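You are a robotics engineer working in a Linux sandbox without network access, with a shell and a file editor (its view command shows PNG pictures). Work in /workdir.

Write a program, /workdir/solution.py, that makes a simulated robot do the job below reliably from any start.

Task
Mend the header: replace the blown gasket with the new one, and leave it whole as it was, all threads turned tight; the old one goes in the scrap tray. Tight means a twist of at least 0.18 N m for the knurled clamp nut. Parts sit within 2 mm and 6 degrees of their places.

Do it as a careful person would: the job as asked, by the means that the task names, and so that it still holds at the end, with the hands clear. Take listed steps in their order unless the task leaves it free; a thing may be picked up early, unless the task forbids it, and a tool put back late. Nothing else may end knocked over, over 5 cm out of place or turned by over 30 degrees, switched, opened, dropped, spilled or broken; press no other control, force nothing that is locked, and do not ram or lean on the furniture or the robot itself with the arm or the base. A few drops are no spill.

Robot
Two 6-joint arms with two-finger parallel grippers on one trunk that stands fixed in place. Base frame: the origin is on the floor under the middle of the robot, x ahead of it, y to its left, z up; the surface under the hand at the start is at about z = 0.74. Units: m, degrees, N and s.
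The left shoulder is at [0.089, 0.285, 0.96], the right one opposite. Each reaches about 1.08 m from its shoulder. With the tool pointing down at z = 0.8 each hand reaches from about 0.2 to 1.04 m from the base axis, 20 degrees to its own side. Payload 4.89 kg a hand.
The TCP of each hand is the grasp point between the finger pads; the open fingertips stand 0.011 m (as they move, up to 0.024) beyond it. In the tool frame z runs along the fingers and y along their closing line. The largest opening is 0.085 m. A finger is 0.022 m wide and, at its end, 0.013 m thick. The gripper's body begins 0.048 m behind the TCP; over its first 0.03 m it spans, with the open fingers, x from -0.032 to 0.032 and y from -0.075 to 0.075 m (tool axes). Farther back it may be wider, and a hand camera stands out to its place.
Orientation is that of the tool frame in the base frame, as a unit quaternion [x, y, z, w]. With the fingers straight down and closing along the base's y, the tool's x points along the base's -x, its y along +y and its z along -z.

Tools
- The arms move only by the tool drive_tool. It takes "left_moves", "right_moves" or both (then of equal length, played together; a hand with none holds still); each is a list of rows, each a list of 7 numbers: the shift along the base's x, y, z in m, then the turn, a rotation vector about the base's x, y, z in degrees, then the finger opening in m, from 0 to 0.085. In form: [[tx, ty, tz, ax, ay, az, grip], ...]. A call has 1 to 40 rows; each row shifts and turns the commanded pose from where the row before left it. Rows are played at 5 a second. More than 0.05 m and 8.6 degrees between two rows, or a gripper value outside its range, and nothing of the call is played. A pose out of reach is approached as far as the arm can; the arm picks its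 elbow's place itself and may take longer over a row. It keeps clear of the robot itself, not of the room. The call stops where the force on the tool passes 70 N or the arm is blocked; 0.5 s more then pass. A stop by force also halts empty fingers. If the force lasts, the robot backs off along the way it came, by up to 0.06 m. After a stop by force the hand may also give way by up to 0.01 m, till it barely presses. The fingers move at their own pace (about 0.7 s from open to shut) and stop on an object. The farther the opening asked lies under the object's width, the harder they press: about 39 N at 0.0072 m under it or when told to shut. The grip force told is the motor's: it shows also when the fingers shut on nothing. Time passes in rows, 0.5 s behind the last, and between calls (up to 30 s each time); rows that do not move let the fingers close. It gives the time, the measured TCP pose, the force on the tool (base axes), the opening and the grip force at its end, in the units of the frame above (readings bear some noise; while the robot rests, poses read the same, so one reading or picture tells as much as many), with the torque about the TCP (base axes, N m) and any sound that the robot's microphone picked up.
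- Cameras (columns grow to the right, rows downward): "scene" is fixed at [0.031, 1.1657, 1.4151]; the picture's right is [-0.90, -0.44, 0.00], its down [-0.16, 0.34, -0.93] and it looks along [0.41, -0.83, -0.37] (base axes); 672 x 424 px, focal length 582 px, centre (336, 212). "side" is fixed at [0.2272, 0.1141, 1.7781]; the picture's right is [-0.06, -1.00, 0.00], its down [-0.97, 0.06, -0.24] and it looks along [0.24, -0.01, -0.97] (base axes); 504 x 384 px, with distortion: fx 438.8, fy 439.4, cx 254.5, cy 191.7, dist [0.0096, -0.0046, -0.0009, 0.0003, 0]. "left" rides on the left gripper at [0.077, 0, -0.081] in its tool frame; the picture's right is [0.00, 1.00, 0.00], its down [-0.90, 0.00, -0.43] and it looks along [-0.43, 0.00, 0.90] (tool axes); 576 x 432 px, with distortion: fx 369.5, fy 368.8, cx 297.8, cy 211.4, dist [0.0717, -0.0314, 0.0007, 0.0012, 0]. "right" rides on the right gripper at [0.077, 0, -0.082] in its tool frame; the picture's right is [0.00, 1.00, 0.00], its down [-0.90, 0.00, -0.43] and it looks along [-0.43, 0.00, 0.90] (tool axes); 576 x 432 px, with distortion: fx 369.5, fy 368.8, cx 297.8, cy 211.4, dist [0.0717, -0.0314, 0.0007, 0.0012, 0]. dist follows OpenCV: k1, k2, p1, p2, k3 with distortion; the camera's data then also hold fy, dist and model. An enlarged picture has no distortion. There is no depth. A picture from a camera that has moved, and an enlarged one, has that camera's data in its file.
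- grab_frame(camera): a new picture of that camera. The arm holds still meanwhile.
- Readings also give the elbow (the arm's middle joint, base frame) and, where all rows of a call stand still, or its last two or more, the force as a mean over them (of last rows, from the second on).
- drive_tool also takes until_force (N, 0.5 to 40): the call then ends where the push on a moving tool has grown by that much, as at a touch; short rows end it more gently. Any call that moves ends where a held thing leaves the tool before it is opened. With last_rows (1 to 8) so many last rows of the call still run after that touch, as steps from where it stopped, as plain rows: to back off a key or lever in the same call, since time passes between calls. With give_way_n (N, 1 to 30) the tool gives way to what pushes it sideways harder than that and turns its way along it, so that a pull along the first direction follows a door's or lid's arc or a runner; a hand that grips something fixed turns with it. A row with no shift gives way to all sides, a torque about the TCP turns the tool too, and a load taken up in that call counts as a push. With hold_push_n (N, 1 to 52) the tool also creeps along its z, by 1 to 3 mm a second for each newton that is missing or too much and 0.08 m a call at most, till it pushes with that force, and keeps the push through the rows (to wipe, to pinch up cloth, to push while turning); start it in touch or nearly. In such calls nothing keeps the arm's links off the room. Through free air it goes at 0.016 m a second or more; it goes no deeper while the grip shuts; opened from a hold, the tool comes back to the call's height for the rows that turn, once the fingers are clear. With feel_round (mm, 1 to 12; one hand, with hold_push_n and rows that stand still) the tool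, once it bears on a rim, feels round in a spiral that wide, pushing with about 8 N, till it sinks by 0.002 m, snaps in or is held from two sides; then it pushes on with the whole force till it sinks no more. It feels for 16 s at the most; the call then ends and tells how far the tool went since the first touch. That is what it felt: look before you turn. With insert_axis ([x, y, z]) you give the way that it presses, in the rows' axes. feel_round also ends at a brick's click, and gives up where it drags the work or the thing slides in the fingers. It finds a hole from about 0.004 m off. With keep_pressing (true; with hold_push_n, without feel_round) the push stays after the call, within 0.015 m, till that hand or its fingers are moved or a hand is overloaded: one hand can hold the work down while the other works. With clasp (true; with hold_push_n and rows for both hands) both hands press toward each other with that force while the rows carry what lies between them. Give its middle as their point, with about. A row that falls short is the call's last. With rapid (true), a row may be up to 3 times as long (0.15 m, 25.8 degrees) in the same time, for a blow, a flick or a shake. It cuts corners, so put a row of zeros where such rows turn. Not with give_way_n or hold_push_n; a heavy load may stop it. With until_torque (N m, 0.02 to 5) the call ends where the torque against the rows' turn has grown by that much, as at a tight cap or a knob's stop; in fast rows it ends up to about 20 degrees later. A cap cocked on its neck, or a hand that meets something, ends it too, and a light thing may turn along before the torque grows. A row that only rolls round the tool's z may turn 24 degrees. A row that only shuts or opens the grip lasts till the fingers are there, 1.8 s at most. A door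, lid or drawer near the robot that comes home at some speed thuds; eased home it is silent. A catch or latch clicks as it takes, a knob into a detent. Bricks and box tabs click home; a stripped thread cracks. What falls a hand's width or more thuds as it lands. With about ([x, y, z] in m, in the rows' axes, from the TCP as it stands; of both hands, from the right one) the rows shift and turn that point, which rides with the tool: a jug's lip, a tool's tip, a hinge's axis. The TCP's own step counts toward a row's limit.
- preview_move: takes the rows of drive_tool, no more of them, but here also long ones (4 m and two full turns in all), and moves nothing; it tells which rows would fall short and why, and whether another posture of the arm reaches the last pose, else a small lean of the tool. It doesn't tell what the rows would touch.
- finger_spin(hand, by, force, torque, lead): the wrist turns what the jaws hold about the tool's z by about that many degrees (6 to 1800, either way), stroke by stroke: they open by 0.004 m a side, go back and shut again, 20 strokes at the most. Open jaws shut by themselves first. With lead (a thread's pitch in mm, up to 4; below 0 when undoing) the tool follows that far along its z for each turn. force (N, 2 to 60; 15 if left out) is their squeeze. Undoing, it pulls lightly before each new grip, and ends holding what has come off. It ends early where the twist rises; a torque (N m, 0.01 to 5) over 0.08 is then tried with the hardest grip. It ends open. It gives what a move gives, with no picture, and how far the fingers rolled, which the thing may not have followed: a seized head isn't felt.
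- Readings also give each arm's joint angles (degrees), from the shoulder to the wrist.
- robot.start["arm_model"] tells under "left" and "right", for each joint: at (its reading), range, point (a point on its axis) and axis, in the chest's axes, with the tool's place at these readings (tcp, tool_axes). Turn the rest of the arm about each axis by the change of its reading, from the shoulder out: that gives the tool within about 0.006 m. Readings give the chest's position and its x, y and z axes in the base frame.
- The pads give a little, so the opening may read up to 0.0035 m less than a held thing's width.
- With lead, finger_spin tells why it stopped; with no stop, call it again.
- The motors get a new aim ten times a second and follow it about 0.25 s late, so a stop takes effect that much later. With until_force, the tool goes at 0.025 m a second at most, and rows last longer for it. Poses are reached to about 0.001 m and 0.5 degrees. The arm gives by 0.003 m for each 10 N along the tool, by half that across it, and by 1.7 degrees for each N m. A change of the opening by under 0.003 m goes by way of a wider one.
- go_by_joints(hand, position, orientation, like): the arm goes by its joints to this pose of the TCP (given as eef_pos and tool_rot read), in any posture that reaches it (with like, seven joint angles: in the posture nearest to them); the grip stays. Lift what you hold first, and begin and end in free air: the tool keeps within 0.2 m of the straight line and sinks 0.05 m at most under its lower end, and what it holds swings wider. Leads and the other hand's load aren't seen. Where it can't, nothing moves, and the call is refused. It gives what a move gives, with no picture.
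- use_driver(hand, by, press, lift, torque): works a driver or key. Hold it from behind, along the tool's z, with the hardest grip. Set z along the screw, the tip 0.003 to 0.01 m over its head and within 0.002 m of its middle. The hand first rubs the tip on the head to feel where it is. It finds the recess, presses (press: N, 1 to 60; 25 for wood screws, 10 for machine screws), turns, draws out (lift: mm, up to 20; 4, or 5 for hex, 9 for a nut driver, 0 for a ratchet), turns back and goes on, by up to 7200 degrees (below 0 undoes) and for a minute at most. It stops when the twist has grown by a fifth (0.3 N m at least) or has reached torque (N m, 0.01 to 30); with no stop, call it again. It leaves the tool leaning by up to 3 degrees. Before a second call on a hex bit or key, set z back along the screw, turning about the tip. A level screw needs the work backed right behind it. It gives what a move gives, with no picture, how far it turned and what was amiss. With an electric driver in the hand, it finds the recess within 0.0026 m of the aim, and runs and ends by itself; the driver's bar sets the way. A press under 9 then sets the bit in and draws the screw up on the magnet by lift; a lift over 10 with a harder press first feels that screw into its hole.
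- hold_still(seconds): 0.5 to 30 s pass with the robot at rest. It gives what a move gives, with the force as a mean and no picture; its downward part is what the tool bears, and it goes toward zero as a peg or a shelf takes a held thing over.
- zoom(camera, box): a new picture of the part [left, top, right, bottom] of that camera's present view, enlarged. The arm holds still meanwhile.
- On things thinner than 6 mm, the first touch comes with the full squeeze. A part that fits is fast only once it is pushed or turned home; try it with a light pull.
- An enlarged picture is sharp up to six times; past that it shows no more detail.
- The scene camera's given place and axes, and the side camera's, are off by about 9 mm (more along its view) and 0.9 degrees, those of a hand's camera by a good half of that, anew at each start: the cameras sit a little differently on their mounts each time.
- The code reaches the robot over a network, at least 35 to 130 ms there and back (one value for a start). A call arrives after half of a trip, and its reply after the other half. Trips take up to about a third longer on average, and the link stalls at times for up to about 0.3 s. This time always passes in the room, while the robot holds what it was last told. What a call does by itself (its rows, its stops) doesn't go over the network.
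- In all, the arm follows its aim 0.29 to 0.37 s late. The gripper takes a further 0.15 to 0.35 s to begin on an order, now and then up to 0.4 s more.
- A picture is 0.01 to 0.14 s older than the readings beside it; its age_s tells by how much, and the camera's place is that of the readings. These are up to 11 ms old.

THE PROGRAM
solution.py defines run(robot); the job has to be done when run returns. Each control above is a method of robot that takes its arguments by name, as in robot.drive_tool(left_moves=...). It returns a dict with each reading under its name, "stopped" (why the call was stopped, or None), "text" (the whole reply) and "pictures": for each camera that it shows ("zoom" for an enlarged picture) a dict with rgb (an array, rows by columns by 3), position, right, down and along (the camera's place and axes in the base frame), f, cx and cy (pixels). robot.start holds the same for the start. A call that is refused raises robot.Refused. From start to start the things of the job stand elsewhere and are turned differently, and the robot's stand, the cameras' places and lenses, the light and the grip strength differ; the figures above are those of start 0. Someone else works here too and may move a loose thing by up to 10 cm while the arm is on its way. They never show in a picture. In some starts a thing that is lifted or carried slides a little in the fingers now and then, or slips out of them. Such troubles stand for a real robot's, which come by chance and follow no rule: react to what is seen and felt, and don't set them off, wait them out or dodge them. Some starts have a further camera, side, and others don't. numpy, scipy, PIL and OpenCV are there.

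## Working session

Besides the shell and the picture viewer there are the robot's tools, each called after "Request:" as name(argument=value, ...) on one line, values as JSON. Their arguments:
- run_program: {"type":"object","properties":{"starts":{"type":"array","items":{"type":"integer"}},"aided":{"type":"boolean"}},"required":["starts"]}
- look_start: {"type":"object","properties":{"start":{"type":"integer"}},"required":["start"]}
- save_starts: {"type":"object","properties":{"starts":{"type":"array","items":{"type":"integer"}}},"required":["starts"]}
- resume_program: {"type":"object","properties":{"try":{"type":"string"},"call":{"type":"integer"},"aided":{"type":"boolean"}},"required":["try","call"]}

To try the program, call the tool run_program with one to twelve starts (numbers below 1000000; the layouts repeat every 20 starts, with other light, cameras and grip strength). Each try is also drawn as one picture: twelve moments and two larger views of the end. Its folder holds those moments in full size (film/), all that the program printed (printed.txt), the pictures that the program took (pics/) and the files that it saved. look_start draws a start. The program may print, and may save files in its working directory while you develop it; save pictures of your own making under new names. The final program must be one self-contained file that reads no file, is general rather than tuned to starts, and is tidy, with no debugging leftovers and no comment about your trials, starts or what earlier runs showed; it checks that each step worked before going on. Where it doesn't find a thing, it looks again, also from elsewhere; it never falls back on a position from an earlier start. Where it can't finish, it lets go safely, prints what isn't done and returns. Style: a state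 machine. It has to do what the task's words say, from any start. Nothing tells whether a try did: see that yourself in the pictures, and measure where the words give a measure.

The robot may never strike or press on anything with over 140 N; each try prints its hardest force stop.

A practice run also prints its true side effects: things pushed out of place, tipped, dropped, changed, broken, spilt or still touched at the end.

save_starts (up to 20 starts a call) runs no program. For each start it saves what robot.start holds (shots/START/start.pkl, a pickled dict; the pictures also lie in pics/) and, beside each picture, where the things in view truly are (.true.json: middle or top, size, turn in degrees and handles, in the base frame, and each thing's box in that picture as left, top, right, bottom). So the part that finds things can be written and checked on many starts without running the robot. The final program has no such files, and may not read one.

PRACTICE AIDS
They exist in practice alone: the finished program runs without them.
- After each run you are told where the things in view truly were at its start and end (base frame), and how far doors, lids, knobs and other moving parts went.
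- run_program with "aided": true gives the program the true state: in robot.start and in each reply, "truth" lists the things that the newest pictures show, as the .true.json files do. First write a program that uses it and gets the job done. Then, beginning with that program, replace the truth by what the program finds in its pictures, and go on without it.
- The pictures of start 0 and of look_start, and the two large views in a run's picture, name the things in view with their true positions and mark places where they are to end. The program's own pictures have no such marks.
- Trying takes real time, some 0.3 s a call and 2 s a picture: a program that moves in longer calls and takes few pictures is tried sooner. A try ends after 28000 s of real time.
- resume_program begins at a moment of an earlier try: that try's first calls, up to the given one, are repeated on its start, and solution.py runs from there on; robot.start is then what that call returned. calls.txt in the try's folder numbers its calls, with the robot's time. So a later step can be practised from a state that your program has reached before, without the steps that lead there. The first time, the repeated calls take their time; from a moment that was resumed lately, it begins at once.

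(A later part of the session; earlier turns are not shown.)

```bash
cd /workdir/dev; cat geo.py shapes.py motion.py bench.py
```

```text
"""Mends the header: nuts, yoke and casting off, the blown gasket to the scrap tray, the new one on, all back and tight.

The left hand does the work and its camera all the looking. Things are found by fitting their outlines to pictures.
"""
from collections import namedtuple
from contextlib import suppress
from copy import copy
from itertools import chain, islice

import numpy as np
import cv2
from scipy import ndimage
from scipy.optimize import least_squares
from scipy.spatial.transform import Rotation as Rot

MM = 0.001
UP = np.array([0.0, 0.0, 1.0])
DOWN = Rot.from_quat([0, 1, 0, 0])


# ---------------------------------------------------------------- geometry

def turn(axis, degrees):
    return Rot.from_euler(axis, degrees, degrees=True)


def unit(v):
    return v / np.linalg.norm(v, axis=-1, keepdims=True)


class Pose:
    """A place and an orientation."""

    def __init__(self, p=(0, 0, 0), R=Rot.identity()):
        self.p, self.R = np.array(p, float), R

    def __mul__(self, other):
        return Pose(self.apply(other.p), self.R * other.R)

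    def inv(self):
        return Pose(-self.R.inv().apply(self.p), self.R.inv())

    def apply(self, points):
        return np.asarray(points) @ self.R.as_matrix().T + self.p

    def raised(self, dz):
        return Pose(self.p + UP * dz, self.R)

    def nudged(self, step):
        """Shifted along and turned about its own axes (mm, degrees)."""
        return self * Pose(np.multiply(step[:3], MM), Rot.from_rotvec(step[3:], degrees=True))

    @property
    def yaw(self):
        x = self.R.apply([1, 0, 0])
        return np.degrees(np.arctan2(x[1], x[0]))

    @property
    def tilt(self):
        return np.degrees(np.arccos(np.clip(self.R.apply(UP)[2], -1, 1)))


def outline(circles, spacing=2.0):
    """Evenly spaced points round the convex hull of circles (x, y, radius)."""
    angle = np.linspace(0, 2 * np.pi, 96, endpoint=False)
    ring = np.c_[np.cos(angle), np.sin(angle)]
    points = np.vstack([[x, y] + r * ring for x, y, r in circles])
    hull = points[cv2.convexHull(points.astype(np.float32), returnPoints=False).ravel()]
    hull = np.vstack([hull, hull[:1]])
    way = np.r_[0, np.cumsum(np.linalg.norm(np.diff(hull, axis=0), axis=1))]
    at = np.linspace(0, way[-1], max(20, int(way[-1] / spacing)), endpoint=False)
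    return np.c_[np.interp(at, way, hull[:, 0]), np.interp(at, way, hull[:, 1])]


def rounded_box(a, b, r, x=0, y=0):
    return [(x + i * (a - r), y + j * (b - r), r) for i in (-1, 1) for j in (-1, 1)]


def ring(circles, z, spacing=2.0):
    """Rows of point and tangent along a level outline; drawn in mm, given in m."""
    xy = outline(circles, spacing)
    along = unit(np.roll(xy, -1, 0) - np.roll(xy, 1, 0))
    return np.c_[xy * MM, np.full(len(xy), z * MM), along, np.zeros(len(xy))]


class Prism:
    """An upright convex body: the hull of some circles between two heights (mm)."""

    def __init__(self, circles, low, high):
        self.circles, self.low, self.high = circles, low, high
        angle = np.linspace(0, 2 * np.pi, 24, endpoint=False)
        sides = np.c_[np.cos(angle), np.sin(angle)]
        reach = np.max([sides @ [x, y] + r for x, y, r in circles], axis=0)
        self.normals = np.vstack([np.c_[sides, np.zeros(24)], UP, -UP])
        self.limits = np.r_[reach, high, -low] * MM

    def rims(self, spacing=2.0):
        return np.vstack([ring(self.circles, z, spacing) for z in (self.low, self.high)])

    def hides(self, points, eye, grown):
        """Which points lie in or behind the body, seen from the eye."""
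        room = self.limits + grown - points @ self.normals.T
        rate = (eye - points) @ self.normals.T
        at = room / np.where(np.abs(rate) < 1e-9, 1e-9, rate)
        enter = np.where(rate < -1e-9, at, 0).max(-1)
        leave = np.where(rate >= -1e-9, at, 1).min(-1)
        return enter < leave


class Shape:
    """What a thing looks like: solid bodies, edges, and patches of known colour."""

    def __init__(self, bodies, edges, paint=(), period=180):
        self.bodies, self.edges, self.period = bodies, np.vstack(edges), period
        self.points = np.vstack([body.rims(6) for body in bodies])[:, :3]
        self.paint = [(colour, points[:, :3]) for colour, points in paint]

    def hides(self, points, eye, grown=-0.7 * MM):
        return np.any([body.hides(points, eye, grown) for body in self.bodies], axis=0)


# ---------------------------------------------------------------- the things of the job
# Drawn in mm, with the origin in the middle of the underside and x along the line of the studs.

STUDS = (-35, 35)
SEAT, STUD_TOP, PITCH = 30 * MM, 90 * MM, 1.25 * MM


def lozenge(middle, end):
    return [(0, 0, middle)] + [(x, 0, end) for x in STUDS]


def holes(radius, *heights, at=STUDS):
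    return [ring([(x, 0, radius)], z, 1.0) for x in at for z in heights]


def gasket_shape(colour):
    sheet = Prism(lozenge(22, 13), 0, 2)
    return Shape([sheet], [ring(sheet.circles, 2), *holes(4.4, 2), *holes(7.7, 2, at=[0])],
                 [(colour, ring(lozenge(17, 9), 2, 5))])


def loop(inset, z):
    """A line along the casting's copper loop."""
    line = ring(rounded_box(12 - inset, 33 - inset, 11 - inset, y=43), z)
    return line[line[:, 1] > 30 * MM]


def casting_shape():
    flange, boss = Prism(lozenge(19.75, 10.75), 0.2, 8.7), Prism([(0, 0, 14)], 8.7, 31.6)
    tube = Prism(rounded_box(12, 33, 11, y=43), 15.5, 16.5)
    return Shape([flange, boss, tube], [flange.rims(), boss.rims(), loop(0, 16), loop(6, 16), *holes(4.7, 0.2, 8.6)],
                 [("copper", loop(3, 16))], 360)


def yoke_shape():
    bar = Prism(rounded_box(45.9, 12, 3), 25, 33.6)
    legs = [Prism([(x, 0, 9)], 0, 25) for x in STUDS]
    return Shape([bar, *legs], [bar.rims(), *[ring(leg.circles, 0) for leg in legs], *holes(4.6, 0, 33.6)],
                 [("blue", ring(rounded_box(43, 8, 2), z, 6)) for z in (25, 33.6)])


def nut_shape():
    body, collar = Prism([(0, 0, 12.4)], 5.2, 16.2), Prism([(0, 0, 8)], 0, 5.2)
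    return Shape([body, collar], [body.rims(1.5), *holes(4.4, 0, 16, at=[0])], [("brass", ring([(0, 0, 9)], 16))], 1)


def tray_shape():
    box = Prism(rounded_box(69, 49, 7), 0, 21.5)
    return Shape([box], [ring(box.circles, 21.5, 4)], [("red", ring(rounded_box(a, a - 20, 5), 22, 12)) for a in (64, 45)])


def base_shape():
    """The fixed part of the header: plate, seat, studs and feed pipe."""
    bodies = [Prism(rounded_box(75, 42, 1), 0, 10), Prism(lozenge(20, 11), 10, 29),
              *[Prism([(x, 0, 4)], 29, 90) for x in STUDS], Prism([(-30, 29, 5), (-100, 29, 5)], 0, 26)]
    return Shape(bodies, [bodies[0].rims()])


def header_shape():
    """The header when it is whole."""
    plate, bar = Prism(rounded_box(75, 42, 1), 0, 10), Prism(rounded_box(46, 12, 3), 66, 75)
    nuts = [Prism([(x, 0, 12.4)], 75, 91) for x in STUDS]
    others = [Prism(lozenge(22, 13), 10, 41), Prism([(0, 0, 14)], 41, 66)] + [Prism([(x, 0, 9)], 41, 66) for x in STUDS]
    return Shape([plate, bar, *nuts, *others],
                 [ring(plate.circles, 10, 4), bar.rims(3), *[ring(nut.circles, 91, 1.5) for nut in nuts], *holes(4.5, 91)],
                 [("blue", ring(rounded_box(18, 8, 2), 75)), ("copper", loop(3, 48))], 360)


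def fingers(opening):
    """The two fingers and their knuckles, in the tool's frame."""
    side, tip = opening / MM / 2, fingertip(opening) / MM
    bodies = [Prism(rounded_box(a, b, 1, y=way * (side + b + gap)), low, high) for way in (-1, 1)
              for a, b, gap, low, high in ((11, 6.5, 0, -30, tip), (19, 22, 3, -70, tip - 48))]
    return Shape(bodies, [body.rims(8) for body in bodies])


def fingertip(opening):
    """How far the fingertips stand beyond the TCP."""
    return np.interp(opening, [0.026, 0.044, 0.056, 0.085], [23.7, 22, 19.6, 11]) * MM


def hand_points(opening):
    """The undersides of the fingers, knuckles, body and camera, in the tool's frame."""
    side = opening / MM / 2
    levels = ((rounded_box(11, side + 13, 2), fingertip(opening) / MM), (rounded_box(15, side + 33, 5), -22),
              (rounded_box(32, 72, 20), -48), (rounded_box(25, 25, 5, x=75), -60))
    return np.vstack([ring(circles, z, 9)[:, :3] for circles, z in levels])


HEADER, BASE = header_shape(), base_shape()
REST = Shape([Prism(rounded_box(46, 31, 1), 0, 8), Prism(rounded_box(24, 12, 1), 8, 17)], [ring(rounded_box(45, 30, 1), 8)])
REST_TOP, TRAY_FLOOR = 18 * MM, 4 * MM

# A kind of part: its shape; how high over its underside the TCP holds it; the opening before and in the grip;
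# the height of its place on the header; and how it may slide in the fingers (mm and degrees, in its own axes).
Kind = namedtuple("Kind", "shape hold wide tight seat play")
NUT = Kind(nut_shape(), 28 * MM, 0.039, 0.016, 75 * MM, (6, 1, 6, 1, 5, 0))
YOKE = Kind(yoke_shape(), 47.5 * MM, 0.04, 0.014, 41 * MM, (6, 1, 6, 1, 6, 1))
CASTING = Kind(casting_shape(), 46.5 * MM, 0.042, 0.018, 32 * MM, (6, 1, 6, 2, 6, 6))
OLD_GASKET = Kind(gasket_shape("rust"), 15 * MM, 0.056, 0.036, SEAT, (6, 1, 6, 1, 6, 6))
NEW_GASKET = Kind(gasket_shape("green"), 16 * MM, 0.056, 0.036, SEAT, (6, 1, 6, 1, 6, 6))
TRAY = Kind(tray_shape(), *[None] * 5)


# ---------------------------------------------------------------- the arm

class Trouble(Exception):
    """The job cannot be carried on."""


class Slipped(Exception):
    """What the hand held has left it."""


def hand_rotation(yaw, lean=0.0):
    """Fingers down, turned about the vertical and leant about their closing line."""
    return turn("z", yaw) * turn("y", lean) * DOWN


class Chain:
    """Kinematics of one arm, to know beforehand what it reaches."""

    def __init__(self, start, hand):
        model = start["arm_model"][hand]
        axes, origin = np.array(start["chest axes"], float), np.array(start["chest position"])
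        self.used = [i for i, (low, high) in enumerate(model["range"]) if high > low]
        self.at = np.radians(model["at"])[self.used]
        self.range = np.array(model["range"])[self.used]
        self.point = origin + np.array(model["point"])[self.used] @ axes
        self.axis = np.array(model["axis"])[self.used] @ axes
        self.tcp = origin + np.array(model["tcp"]) @ axes
        self.frame = (np.array(model["tool_axes"]) @ axes).T

    def forward(self, q):
        R, t, points, axes = np.eye(3), np.zeros(3), [], []
        turns = Rot.from_rotvec(self.axis * (q - self.at)[:, None]).as_matrix()
        for point, axis, joint in zip(self.point, self.axis, turns):
            points.append(R @ point + t)
            axes.append(R @ axis)
            t, R = t + R @ (point - joint @ point), R @ joint
        p = R @ self.tcp + t
        return p, R @ self.frame, np.vstack([np.cross(axes, p - np.array(points)).T, np.transpose(axes)])

    def solve(self, pose, margin=8.0):
        """Joint angles for a pose, or None if it is not reached with some margin."""
        q = self.at.copy()
        for _ in range(30):
            at, frame, J = self.forward(q)
            miss = np.r_[pose.p - at, Rot.from_matrix(pose.R.as_matrix() @ frame.T).as_rotvec()]
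            if np.abs(miss).max() < 1e-3:
                q = np.degrees(q)
                q[-1] = (q[-1] + 180) % 360 - 180
                inside = (q > self.range[:, 0] + margin) & (q < self.range[:, 1] - margin)
                return q if inside.all() else None
            step = np.linalg.solve(J.T @ J + 1e-4 * np.eye(len(q)), J.T @ miss)
            q += step * min(1, 0.3 / max(np.abs(step[:-1]).max(), 1e-9))
        return None

    def heading(self, q):
        """The hand's turn about the vertical, not wrapped round."""
        return q[0] * self.axis[0, 2] + q[-1] * self.axis[-1, 2]


class Arm:
    """One arm: keeps track of the commanded pose (aim) and moves to absolute ones."""

    def __init__(self, robot, hand):
        self.robot, self.hand = robot, hand
        self.chain = Chain(robot.start, hand)
        self.reply = robot.start
        self.grip = min(0.085, self.read("opening"))
        self.aim = self.pose
        self.loaded = False

    def read(self, name):
        return self.reply[f"{self.hand}_{name}"]

    @property
    def pose(self):
        return Pose(self.read("eef_pos"), Rot.from_quat(self.read("tool_rot")))

    @property
    def joints(self):
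        return np.array(self.read("joint angles"))[self.chain.used]

    @property
    def holding(self):
        return self.read("grasp_force") > 8 and self.read("opening") > self.grip + 0.003

    def reaches(self, pose):
        return self.chain.solve(pose) is not None

    def drive(self, rows, **options):
        """Plays rows; returns why they were stopped, or None."""
        rows = np.array(rows, float)
        self.grip = rows[-1, 6]
        for first in range(0, len(rows), 40):
            part, start = rows[first:first + 40], self.aim
            self.reply = self.robot.drive_tool(**{f"{self.hand}_moves": part.tolist()}, **options)
            stopped, way, R = self.reply["stopped"], part[:, :3].sum(0), start.R
            for row in part:
                R = Rot.from_rotvec(row[3:6], degrees=True) * R
            self.aim = Pose(start.p + way, R)
            if not stopped and ("short by" in self.reply["text"] or np.linalg.norm(self.aim.p - self.pose.p) > 0.012):
                stopped = "fell short"
            if stopped and "row's line" in stopped and way.any() and np.abs(part[:, 3:6]).sum() < 0.5:
                self.aim = Pose(start.p + way * np.dot(self.pose.p - start.p, way) / np.dot(way, way), start.R)
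            elif stopped:
                self.aim = self.pose
            if self.loaded and not self.holding:
                raise Slipped
            if stopped:
                return stopped
        return None

    def still(self, grip=None):
        return [[0, 0, 0, 0, 0, 0, self.grip if grip is None else grip]]

    def move(self, goal, step=0.04, rest=0, **options):
        """A straight move; the wrist turns the way that stays within its range."""
        way, yaw, tilt = goal.p - self.aim.p, 0.0, (self.aim.R.inv() * goal.R).as_rotvec()
        if np.linalg.norm(tilt) > 0.1:
            q = self.chain.solve(goal, 0)
            if q is None:
                return "out of reach"
            yaw = self.chain.heading(q) - self.chain.heading(self.joints)
            tilt = (self.aim.R.inv() * turn("z", -yaw) * goal.R).as_rotvec()
        n = int(np.ceil(max(1, np.linalg.norm(way) / step, (abs(yaw) + np.degrees(np.linalg.norm(tilt))) / 8)))
        turned = [turn("z", yaw * i / n) * self.aim.R * Rot.from_rotvec(tilt * i / n) for i in range(n + 1)]
        rows = [[*way / n, *(b * a.inv()).as_rotvec(degrees=True), self.grip] for a, b in zip(turned, turned[1:])]
        return self.drive(rows + self.still() * rest, **options)

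    def go(self, goal, step=0.04, rest=0):
        """A move through free air."""
        stopped = self.move(goal, step, rest)
        if stopped:
            raise Trouble(f"a move was stopped ({stopped})")

    def feel(self, z, force, step=0.002):
        """Goes up or down to a height; true if it met something on the way."""
        return bool(self.move(self.aim.raised(z - self.aim.p[2]), step, until_force=force))

    def settle(self, point):
        """Takes out what the joints' friction leaves of a move."""
        for _ in range(3):
            miss = point - self.pose.p
            if np.linalg.norm(miss) < 0.0006:
                break
            self.drive([[*0.7 * miss, 0, 0, 0, self.grip]])

    def roll(self, degrees, lead=0.0, grip=None, pace=23.5):
        """Rows that turn the hand about the vertical, following a thread of this lead."""
        n = int(np.ceil(max(1, abs(degrees) / pace)))
        return [[0, 0, lead * degrees / 360 / n, 0, 0, degrees / n, self.grip if grip is None else grip]] * n

    def wrist_room(self, sense):
        """Degrees that the wrist can still turn about the vertical in this sense."""
        way = sense * self.chain.axis[-1, 2]
        return abs(self.chain.range[-1][int(way > 0)]) - 8 - way * self.joints[-1]

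    def open(self, opening):
        self.loaded = False
        self.drive(self.still(opening))

    def shut(self, opening):
        """Shuts the fingers; true if they hold something."""
        self.drive(self.still(opening))
        return self.holding

    def tighten(self, torque):
        """Turns the nut between the fingers on; true if its twist rose to the torque."""
        self.reply = self.robot.finger_spin(hand=self.hand, by=200, lead=PITCH / MM, torque=torque)
        self.aim, self.grip = self.pose, min(0.085, self.read("opening"))
        return "torque asked" in (self.reply["stopped"] or "")


# ---------------------------------------------------------------- the bench

class Bench:
    """A map of the bare wood round the header; all else counts as rising steeply from its rim."""

    CELL, HALF = 0.005, 90

    def __init__(self, centre, views, standing):
        self.corner = centre - np.array([1, 1, 0]) * self.CELL * self.HALF
        steps = np.arange(2 * self.HALF + 1) * self.CELL
        self.grid = np.stack(np.meshgrid(steps, steps, [0], indexing="ij"), -1)[:, :, 0] + self.corner
        bare, other = np.zeros((2, len(steps), len(steps)), bool)
        for view in views:
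            seen, wood = view.shows(self.grid, standing), view.colour("wood", self.grid) > 0.2
            bare |= seen & wood
            other |= seen & ~wood
        under = ndimage.binary_dilation(self.heights(standing) > 0, iterations=2)
        patches, _ = ndimage.label(ndimage.binary_opening(ndimage.binary_closing(bare & ~other | under), iterations=2))
        self.open = patches == patches[self.HALF, self.HALF]
        self.blocked = []

    def cells(self, points):
        return np.clip(np.round((points - self.corner) / self.CELL).astype(int), 0, 2 * self.HALF)

    def heights(self, standing):
        height = np.zeros(self.grid.shape[:2], np.float32)
        for shape, pose in standing:
            for body in shape.bodies:
                points = pose.apply(body.rims(6)[:, :3])
                hull = cv2.convexHull(self.cells(points)[:, 1::-1].astype(np.int32))
                height = np.maximum(height, cv2.fillConvexPoly(height * 0, hull, points[:, 2].max() - self.corner[2]))
        return height

    def near(self, point):
        """Whether a point lies over the open bench or just beside it."""
        return ndimage.binary_dilation(self.open, iterations=3)[tuple(self.cells(point)[:2])]

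    def room(self, standing):
        """Gives a function that tells how far a set of points keeps from everything but the bare wood."""
        rim = np.where(self.open, 0, 0.015 + 1.5 * self.CELL * ndimage.distance_transform_edt(~self.open))
        height = np.maximum(rim, self.heights(standing + self.blocked))
        field = ndimage.distance_transform_edt(height[..., None] <= np.arange(28) * self.CELL) * self.CELL
        return lambda points: field[tuple(np.moveaxis(np.minimum(self.cells(points), np.array(field.shape) - 1), -1, 0))].min(-1)

    def spots(self, kind, yaw, standing):
        """Poses at which a part and the hand that sets it down have room, the best first."""
        room, middle = self.room(standing), self.grid[self.HALF, self.HALF]
        places = self.grid[self.open]
        inland = ndimage.distance_transform_edt(ndimage.binary_fill_holes(self.open))[self.open] * self.CELL
        remote = 0.03 * np.linalg.norm(places - middle, axis=1) - 0.1 * np.minimum(inland, 0.08)
        held = Pose(UP * kind.hold, DOWN).apply(hand_points(kind.wide))
        found = []
        for R in (turn("z", yaw + angle) for angle in (0, 90, 180, 270)):
            free = room(places[:, None] + R.apply(np.vstack([held, kind.shape.points[::2]])))
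            cost = remote - np.minimum(free, 0.02) + 0.001 * (R * turn("z", -yaw)).magnitude()
            found += [(cost[i], places[i], R) for i in np.flatnonzero(free > 0.006)]
        return (Pose(place, R) for _, place, R in sorted(found, key=lambda spot: spot[0]))
```

```bash
cd /workdir/dev; cat see.py hook.py lib.py mk.py
```

```text
# ---------------------------------------------------------------- pictures

WOOD = np.array([0.26, -0.32])
# Each colour's log(red / green) and log(blue / green) as against the bench's, and how far they may stray.
COLOURS = {"wood": (0, 0, 0.1, 0.12), "green": (-0.68, 0.08, 0.25, 0.25), "blue": (-0.6, 0.78, 0.3, 0.3),
           "red": (0.7, 0.26, 0.45, 0.25), "copper": (0.32, -0.12, 0.2, 0.2), "brass": (-0.05, -0.27, 0.2, 0.17),
           "rust": (0.04, 0.21, 0.17, 0.13), "steel": (-0.26, 0.38, 0.14, 0.14)}


def sample(image, uv):
    uv = uv.astype(np.float32)
    return cv2.remap(image, uv[..., 0], uv[..., 1], cv2.INTER_LINEAR, borderMode=cv2.BORDER_REPLICATE)


def camera_pose(picture):
    axes = np.array([picture["right"], picture["down"], picture["along"]], float).T
    return Pose(picture["position"], Rot.from_matrix(axes))


class View:
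    """A picture of the hand camera, and the things known to stand in the way in it."""

    def __init__(self, picture, hand, opening, mount, wood):
        self.rgb, self.hand = np.ascontiguousarray(picture["rgb"]), hand
        self.lens = np.array([[picture["f"], 0, picture["cx"] - 0.5],
                              [0, picture.get("fy", picture["f"]), picture["cy"] - 0.5], [0, 0, 1.0]])
        self.distortion = np.array(picture.get("dist", np.zeros(5)), float)
        smooth = cv2.GaussianBlur(self.rgb.astype(np.float32) / 255, (0, 0), 0.7)
        self.lab = cv2.cvtColor(smooth, cv2.COLOR_RGB2Lab) * np.float32([1, 1.5, 1.5])
        self.tint = np.log((smooth[..., ::2] + 0.02) / (smooth[..., 1:2] + 0.02))
        self.wood = wood
        self.screens = [(fingers(opening), hand)]
        self.set_mount(mount)

    def set_mount(self, mount):
        camera = self.hand * mount
        self.eye, self.axes = camera.p, camera.R.as_matrix()

    def project(self, points):
        q = (points - self.eye) @ self.axes
        x, y = np.moveaxis(np.clip(q[..., :2] / np.maximum(q[..., 2:], 1e-3), -1.2, 1.2), -1, 0)
        k1, k2, p1, p2, k3 = self.distortion
        r2 = x * x + y * y
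        gain = 1 + r2 * (k1 + r2 * (k2 + r2 * k3))
        bent = np.stack([x * gain + 2 * p1 * x * y + p2 * (r2 + 2 * x * x),
                         y * gain + 2 * p2 * x * y + p1 * (r2 + 2 * y * y)], -1)
        return bent * self.lens.diagonal()[:2] + self.lens[:2, 2]

    def rays(self, pixels):
        """Lines of sight in the camera's own axes."""
        xy = cv2.undistortPoints(np.reshape(pixels, (-1, 1, 2)).astype(float), self.lens, self.distortion)[:, 0]
        return np.c_[xy, np.ones(len(xy))]

    def inside(self, uv):
        return ((uv > 4) & (uv < np.array(self.rgb.shape[1::-1]) - 5)).all(-1)

    def shows(self, points, screens=()):
        seen = self.inside(self.project(points))
        for shape, pose in [*self.screens, *screens]:
            back = pose.inv()
            seen[seen] = ~shape.hides(back.apply(points[seen]), back.apply(self.eye), 0.7 * MM)
        return seen

    def shows_of(self, shape, pose, points):
        """Which of a thing's own points are in sight."""
        return self.shows(pose.apply(points)) & ~shape.hides(points, pose.inv().apply(self.eye))

    def colour(self, name, points):
        """How well the picture has this colour at these points, from 0 to 1."""
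        uv = self.project(points).reshape(-1, points.shape[-2], 2)
        stray = (sample(self.tint, uv) - self.wood - COLOURS[name][:2]) / COLOURS[name][2:]
        match = 1 / (1 + (stray ** 2).sum(-1) ** 3)
        if name == "brass":
            match = np.maximum(match, sample(self.lab, uv)[..., 0] > 88)
        return (match * self.inside(uv)).reshape(points.shape[:-1])

    def painted(self, shape, pose):
        """How well a thing in this pose has its colours."""
        seen = [(name, points[self.shows_of(shape, pose, points)]) for name, points in shape.paint]
        matches = [self.colour(name, pose.apply(points)) for name, points in seen if len(points) > 2]
        return float(np.concatenate(matches).mean()) if matches else 0.0

    def edge_maps(self, grid):
        """For eight directions on a level grid, how clearly an edge runs that way."""
        uv = self.project(grid)
        gx, gy = [cv2.Sobel(sample(self.lab, uv), cv2.CV_32F, *order) / 4 for order in ((0, 1), (1, 0))]
        xx, xy, yy = (gx * gx).sum(-1), (gx * gy).sum(-1), (gy * gy).sum(-1)
        weight = (self.inside(uv) / (xx + yy + 1e-6) / (xx + yy + 7.0 ** 2)).astype(np.float32)
        ways = [(float(np.cos(a)), float(np.sin(a))) for a in np.arange(8) * np.pi / 8]
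        return [cv2.GaussianBlur(cv2.dilate((s * s * xx - 2 * s * c * xy + c * c * yy) ** 2 * weight, np.ones((2, 2))), (3, 3), 0)
                for c, s in ways]

    def match_edges(self, shape, pose, reach):
        """Looks across each edge of a shape for the picture's nearest strong one.

        Gives the shape's points, their normals and the matches in the picture, and the matches' strengths (0 to 1).
        """
        edges = shape.edges[self.shows_of(shape, pose, shape.edges[:, :3])]
        if not len(edges):
            return np.zeros((0, 3)), np.zeros((0, 2)), np.zeros((0, 2)), np.zeros(0)
        uv = self.project(pose.apply(edges[:, :3]))
        along = unit(self.project(pose.apply(edges[:, :3] + MM * edges[:, 3:])) - uv)
        normal = along[:, ::-1] * [1, -1]
        reach = max(1.5, reach * self.lens[0, 0] / np.linalg.norm(pose.p - self.eye))
        steps = np.arange(-int(2 * reach) - 3, int(2 * reach) + 4) / 2
        line = uv[:, None] + steps[:, None] * normal[:, None]
        profile = sum(sample(self.lab, line + aside * along[:, None]) for aside in (-1.2, 0, 1.2)) / 3
        slope = np.linalg.norm(profile[:, 4:] - profile[:, :-4], axis=-1)
        before, here, after, steps = slope[:, :-2], slope[:, 1:-1], slope[:, 2:], steps[3:-3]
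        strength = here ** 2 / (here ** 2 + 4.0 ** 2) * ((here >= before) & (here > after))
        best = np.arange(len(uv)), (np.sqrt(here) * strength * np.exp(-(steps / reach) ** 2)).argmax(1)
        fine = (before - after)[best] / np.minimum((before - 2 * here + after)[best], -1e-6) / 4
        return edges[:, :3], normal, uv + (steps[best[1]] + np.clip(fine, -0.25, 0.25))[:, None] * normal, strength[best]


def calibrate(views, mount):
    """How the camera really sits on the hand, from features seen in several pictures; and how many agree."""
    sift = cv2.SIFT_create(1500, contrastThreshold=0.008, enable_precise_upscale=True)
    found = [sift.detectAndCompute(cv2.cvtColor(view.rgb, cv2.COLOR_RGB2GRAY), None) for view in views]
    rays = [view.rays([point.pt for point in points]) for view, (points, _) in zip(views, found)]
    pairs = []
    for i in range(len(views)):
        for j in range(i):
            alike = [a for a, b in cv2.BFMatcher().knnMatch(found[i][1], found[j][1], k=2) if a.distance < 0.7 * b.distance]
            if len(alike) > 8 and np.linalg.norm(views[i].eye - views[j].eye) > 0.01:
                pairs.append((views[i], views[j], rays[i][[m.queryIdx for m in alike]], rays[j][[m.trainIdx for m in alike]]))

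    def misses(step):
        for view in views:
            view.set_mount(mount.nudged(step))
        out = []
        for one, other, a, b in pairs:
            base = other.eye - one.eye
            line_a, line_b = np.cross(b @ other.axes.T, base) @ one.axes, np.cross(base, a @ one.axes.T) @ other.axes
            out.append((a * line_a).sum(1) / np.hypot(np.hypot(*line_a.T[:2]), np.hypot(*line_b.T[:2])))
        return np.concatenate(out) * views[0].lens[0, 0]

    step = np.zeros(6)
    for pixels in (8, 3, 1, 0.4):
        step = least_squares(misses, step, loss="cauchy", f_scale=pixels, x_scale=[1, 1, 1, 0.2, 0.2, 0.2]).x
    return mount.nudged(step), int((np.abs(misses(step)) < 1).sum())


def fit(views, shape, start, freedom, reaches=(3, 3, 2, 2, 1.3, 0.8, 0.8)):
    """Fits a shape's edges to pictures; freedom is how far each part of the pose may be off (mm, degrees).

    Gives the pose and the share of the edges that the pictures bear out.
    """
    step, freedom = np.zeros(6), np.maximum(freedom, 1e-3)
    for reach in reaches:
        pose = start.nudged(step)
        nearby = [start.nudged(step + 0.01 * way) for way in np.eye(6)]
        rows = []
        for view in views:
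            points, normal, found, strength = view.match_edges(shape, pose, reach * MM)
            size = np.linalg.norm(pose.p - view.eye) / view.lens[0, 0] / MM
            miss, *moved = [((found - view.project(at.apply(points))) * normal).sum(1) * size for at in (pose, *nearby)]
            rows.append(np.c_[miss, (miss - np.array(moved)).T / 0.01, strength, np.full(len(miss), size)])
        rows = np.vstack(rows)
        if len(rows) < 0.15 * len(shape.edges):
            return start, 0.0
        miss, J, strength, size = rows[:, 0], rows[:, 1:7], rows[:, 7], rows[:, 8]
        change = np.zeros(6)
        for _ in range(4):
            weight = strength / (1 + ((miss - J @ change) / (0.35 * reach)) ** 2)
            change = np.linalg.solve((J.T * weight) @ J + np.diag(4 / freedom ** 2), (J.T * weight) @ miss - 4 * step / freedom ** 2)
        step = step + change
    return start.nudged(step), float(np.mean(strength * (np.abs(miss - J @ change) < np.maximum(0.6, size))))


def sweep(view, shape, lying, half, count=3):
    """The likeliest poses of a thing that lies as given, but turned anyhow and up to half (m) away."""
    size = np.linalg.norm(shape.edges[:, :3], axis=1).max()
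    cell = max(1.5 * MM, half / 180)
    n, pad = int(half / cell), int(size / cell) + 2
    steps = np.arange(-n - pad, n + pad + 1) * cell
    ground = np.stack(np.meshgrid(steps, steps, [0], indexing="ij"), -1)[:, :, 0] + lying.p
    maps = {}

    def layer(z, kind):
        level = round(z / 0.003)
        key = level, kind if kind in COLOURS else None
        if key not in maps:
            grid = ground + UP * level * 0.003
            maps[key] = view.colour(kind, grid).astype(np.float32) if key[1] else view.edge_maps(grid)
        return maps[key] if key[1] else maps[key][kind]

    above = lying.R.inv().apply(UP)
    edges = shape.edges[~shape.hides(shape.edges[:, :3], above)]
    edges = edges[lying.R.apply(edges[:, 3:])[:, 2] ** 2 < 0.5]
    edges = edges[::1 + len(edges) // 130]
    paint = [(name, point) for name, points in shape.paint for point in points[~shape.hides(points, above)]]
    paint = paint[::1 + len(paint) // 30]
    best, best_yaw = np.zeros((2, 2 * n + 1, 2 * n + 1), np.float32)
    for yaw in np.arange(0, shape.period if lying.tilt < 1 else 360, np.degrees(min(0.3, 2.5 * cell / size))):
        R = turn("z", yaw) * lying.R
        along = R.apply(edges[:, 3:])
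        ways = np.round(np.arctan2(along[:, 1], along[:, 0]) * 8 / np.pi).astype(int) % 8
        score = np.ones_like(best)
        for kinds, points, floor in ((ways.tolist(), edges[:, :3], 0), ([name for name, _ in paint], [p for _, p in paint], 0.3)):
            total = np.zeros_like(best)
            for kind, (x, y, z) in zip(kinds, R.apply(points)):
                i, j = pad + round(x / cell), pad + round(y / cell)
                total += layer(z, kind)[i:i + 2 * n + 1, j:j + 2 * n + 1]
            score *= floor + total / len(kinds)
        best_yaw[score > best] = yaw
        best = np.maximum(best, score)
    peaks = np.argwhere(best == ndimage.maximum_filter(best, int(0.03 / cell)))
    peaks = peaks[np.argsort(-best[tuple(peaks.T)])[:count]]
    return [Pose(ground[i + pad, j + pad], turn("z", best_yaw[i, j]) * lying.R) for i, j in peaks if best[i, j] > 0.15]


def track(view, shape, expected, freedom):
    """Fits a shape near where it is expected, starting afresh from all round while that fits better."""
    ways = np.diag(freedom)[np.greater(freedom, 2)]
    pose, support = fit([view], shape, expected, freedom)
    for _ in range(4):
        tries = [fit([view], shape, pose.nudged(size * way), freedom, (3, 2, 1.3, 0.8))
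                 for size in (0.6, -0.6, 1.4, -1.4) for way in ways if support < 0.8]
        better = [found for found in tries if found[1] > support + 0.02]
        if not better:
            break
        pose, support = max(better, key=lambda found: found[1])
    return fit([view], shape, pose, freedom, (1.3, 0.8, 0.8))


# ================= development hooks (not part of the final program)
import json as _json, pickle as _pickle, traceback as _tb
_NAMES={'new gasket':'new gasket','old gasket':'blown gasket','casting':'header casting','yoke':'clamp yoke','first nut':'knurled clamp nut','second nut':'knurled clamp nut','scrap tray':'scrap tray'}
_HALF={'new gasket':(0,0,1),'old gasket':(0,0,1),'casting':(0,29,16.5),'yoke':(0,0,17),'first nut':(0,0,8),'second nut':(0,0,8),'scrap tray':(0,0,4)}
class _Proxy:
    def __init__(s,robot): s._r=robot; s.start=robot.start; s.Refused=robot.Refused; s.log=[]; s.n=0; s.t=0; s.job=None; s.truth={}; s.state=''; s.trace=open('trace.txt','w'); s.calls=0
    def say(s,*a): print('%.0f'%s.t,'#%d'%s.calls,*a,file=s.trace,flush=True)
    def __getattr__(s,name):
        f=getattr(s._r,name)
        def g(**k):
            r=f(**k); s.t=r.get('t',s.t); j=s.job; s.calls+=1
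            for nm in set(_NAMES.values()):
                c=[t for t in r.get('truth') or [] if t['name']==nm]
                if c: s.truth[nm]=c
            if name=='grab_frame':
                s.n+=1; p=dict(r['pictures'][k['camera']]); h=j.arm.pose
                p.update(tcp=h.p,quat=h.R.as_quat(),truth=r.get('truth'),opening=j.arm.read('opening'),mount=[*j.mount.p,*j.mount.R.as_quat()],wood=j.wood)
                p['rgb']=cv2.imencode('.png',p['rgb'])[1]
                tag='p%03d_%s_%s'%(s.n,s.state.replace('_',''),j.part.name.replace(' ','') if j.part else ''); _pickle.dump(p,open(tag+'.pkl','wb')); s.say('  pic',tag)
            elif 'left_eef_pos' in r:
                s.log.append(dict(t=s.t,n=s.calls,call=name,state=s.state,pos=r['left_eef_pos'],quat=r['left_tool_rot'],F=r['left_wrist_force'],T=r['left_ft_torque'],op=r['left_opening'],gf=r['left_grasp_force'],stopped=r['stopped'],sound=r.get('sound'),truth=[(t['name'],t.get('centre') or t.get('top'),t['yaw'],t.get('tilt')) for t in r.get('truth') or [] if t['name'] in _NAMES.values()]))
                if r['stopped']: s.say('  stop',r['left_eef_pos'],r['left_wrist_force'],r['left_ft_torque'],r['stopped'].split('): ')[-1][:60])
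                if r.get('sound'): s.say('  SOUND',r['sound']); print('SOUND',s.t,r['sound'])
            return r
        return g
    def err(s,part):
        if not part or not part.pose: return ''
        out='at %s yaw %.1f tilt %.1f'%(np.round(part.pose.p*1e3,1),part.pose.yaw,part.pose.tilt)
        T=[(Pose(t.get('centre') or t['top'],turn('z',t['yaw']))*Pose(-np.array(_HALF[part.name])*MM),t) for t in s.truth.get(_NAMES[part.name],[])]
        if T:
            t,raw=min(T,key=lambda t:np.linalg.norm(t[0].p-part.pose.p)); per=part.shape.period
            out+=' err %s %.1f tilt %s'%(np.round((part.pose.p-t.p)*1e3,1),(part.pose.yaw-t.yaw+per/2)%per-per/2,raw.get('tilt'))
        return out
def run(robot):
    np.set_printoptions(suppress=True)
    R=_Proxy(robot); job=R.job=Job(R); seq=[]
    def wrap(name):
        f=getattr(job,name)
        def g(*a,**k):
            R.state=name; R.say(name.upper(),job.part.name if job.part else '',job.goal,R.err(job.part)); seq.append(name); return f(*a,**k)
        setattr(job,name,g)
    for name in STATES: wrap(name)
    def note(name):
        f=getattr(job,name)
        def g(*a,**k):
            r=f(*a,**k)
            if name=='see_hold': R.say('  hold',r,np.round(job.held.p*1e3,1),R.err(job.part))
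            else: R.say('  '+name,getattr(a[0] if a else None,'name',''),R.err(a[0]) if a else '')
            seq.append(name); return r
        setattr(job,name,g)
    for name in ('see_hold','search','shed_gasket'): note(name)
    _fit=fit
    def spy(views,shape,start,freedom,*a):
        r=_fit(views,shape,start,freedom,*a)
        if not a and r[1]>0.25: R.say('    fit %.2f paint %.2f'%(r[1],views[0].painted(shape,r[0])),np.round(r[0].p*1e3,1))
        return r
    globals()['fit']=spy
    try: job.run()
    except Exception: print(_tb.format_exc()[-900:])
    finally:
        _json.dump(R.log,open('log.json','w')); print('t %.0f'%R.t,{k:seq.count(k) for k in ('find','grasp','lay_down','put_on','unscrew','screw_down','search','recover')})
STATES=('find_header','measure_header','survey_bench','find','grasp','lift','lay_down','put_on','unscrew','screw_down','recover','finish')
import sys,glob,pickle,os,json,time
exec(''.join(open(f'/workdir/dev/{n}.py').read() for n in ('geo','shapes','see','motion','bench')))
SHAPES={'new gasket':NEW_GASKET.shape,'old gasket':OLD_GASKET.shape,'casting':CASTING.shape,'yoke':YOKE.shape,'nut':NUT.shape,'tray':TRAY.shape}
np.set_printoptions(suppress=True,linewidth=200,precision=2)
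def files(run,tag): return sorted(glob.glob(f'/workdir/runs/{run}/p*_{tag}.pkl'))
def pk(f): return pickle.load(open(f,'rb'))
def mount(run):
    f=f'/workdir/runs/{run}/mount2.json'
    if not os.path.exists(f):
        V=[load(x,Pose()) for x in files(run,'[sv]?')]; m=V[0].hand.inv()*camera_pose(pk(files(run,'s0')[0]))
        for v in V: v.set_mount(m)
        m,n=calibrate(V,m); json.dump([*m.p,*m.R.as_quat()],open(f,'w'))
    m=json.load(open(f)); return Pose(m[:3],Rot.from_quat(m[3:]))
def load(f,m=None):
    p=pk(f); v=View(p,Pose(p['tcp'],Rot.from_quat(p['quat'])),p['opening'],mount(f.split('/')[-2]) if m is None else m,WOOD); v.truth=p['truth']; v.wood=wood(f.split('/')[-2]); v.name='/'.join(f.split('/')[-2:])[4:-4]; v.opening=p['opening']; return v
NAMES={'new gasket':'new gasket','old gasket':'blown gasket','casting':'header casting','yoke':'clamp yoke','nut':'knurled clamp nut','tray':'scrap tray'}
HALF={'new gasket':(0,0,1),'old gasket':(0,0,1),'casting':(0,29,16.5),'yoke':(0,0,17),'nut':(0,0,8),'tray':(0,0,4)}
def truth(v,k):
    return [Pose(t.get('centre') or t['top'],turn('z',t['yaw']))*Pose(-np.array(HALF[k])*MM) for t in v.truth or [] if t['name']==NAMES[k]]
def draw(v,items,sc=2,box=None):
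    im=cv2.resize(v.rgb,None,fx=sc,fy=sc,interpolation=cv2.INTER_CUBIC)
    for sh,pose in items:
        e=sh.edges[v.shows_of(sh,pose,sh.edges[:,:3])] if sh.paint else sh.edges
        for u in (v.project(pose.apply(e[:,:3]))+.5)*sc-.5: cv2.circle(im,tuple(np.round(u).astype(int).tolist()),1,(0,255,255) if sh.paint else (255,0,255),-1)
    if box: im=np.ascontiguousarray(im[int(box[1]*sc):int(box[3]*sc),int(box[0]*sc):int(box[2]*sc)])
    cv2.putText(im,v.name,(4,14),0,0.5,(255,255,0),1); return im
def sheet(ims,cols,out='/workdir/pics/m.png'):
    ims=list(ims)
    while len(ims)%cols: ims.append(ims[0]*0)
    cv2.imwrite(out,np.vstack([np.hstack(ims[j:j+cols]) for j in range(0,len(ims),cols)])[:,:,::-1])
def diff(a,b,period=360):
    return np.r_[(a.p-b.p)*1e3,(a.yaw-b.yaw+period/2)%period-period/2,a.tilt]

import functools
@functools.cache
def wood(run):
    p=pk(files(run,'v0')[0]); t=View(p,Pose(),0.08,Pose(),WOOD).tint.reshape(-1,2); return np.median(t[np.linalg.norm(t-WOOD,axis=1)<0.15],0)
import sys,glob,pickle,cv2,numpy as np
# usage: mk.py cols scale run/tag ... ; tag may carry :l,t,r,b
def get(spec):
    spec,*box=spec.split(':'); d,tag=spec.split('/'); k=0
    if '#' in tag: tag,k=tag.split('#'); k=int(k)
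    f=sorted(glob.glob(f'/workdir/runs/{d}/*_{tag}.pkl') or glob.glob(f'/workdir/runs/{d}/{tag}*.pkl'))[k]
    im=np.ascontiguousarray(pickle.load(open(f,'rb'))['rgb'][:,:,::-1])
    if box: l,t,r,b=map(int,box[0].split(',')); im=cv2.resize(im[t:b,l:r],(576,432),interpolation=cv2.INTER_CUBIC)
    return cv2.resize(im,(576,432)),d.split('_')[1]+' '+f.split('/')[-1][:-4]
cols,sc=int(sys.argv[1]),float(sys.argv[2]); ims=[]
for s in sys.argv[3:]:
    im,n=get(s); im=cv2.resize(im,None,fx=sc,fy=sc,interpolation=cv2.INTER_AREA); cv2.putText(im,n,(4,14),0,0.5,(0,255,255),1); ims.append(im)
while len(ims)%cols: ims.append(ims[0]*0)
cv2.imwrite('/workdir/pics/m.png',np.vstack([np.hstack(ims[j:j+cols]) for j in range(0,len(ims),cols)]))
```

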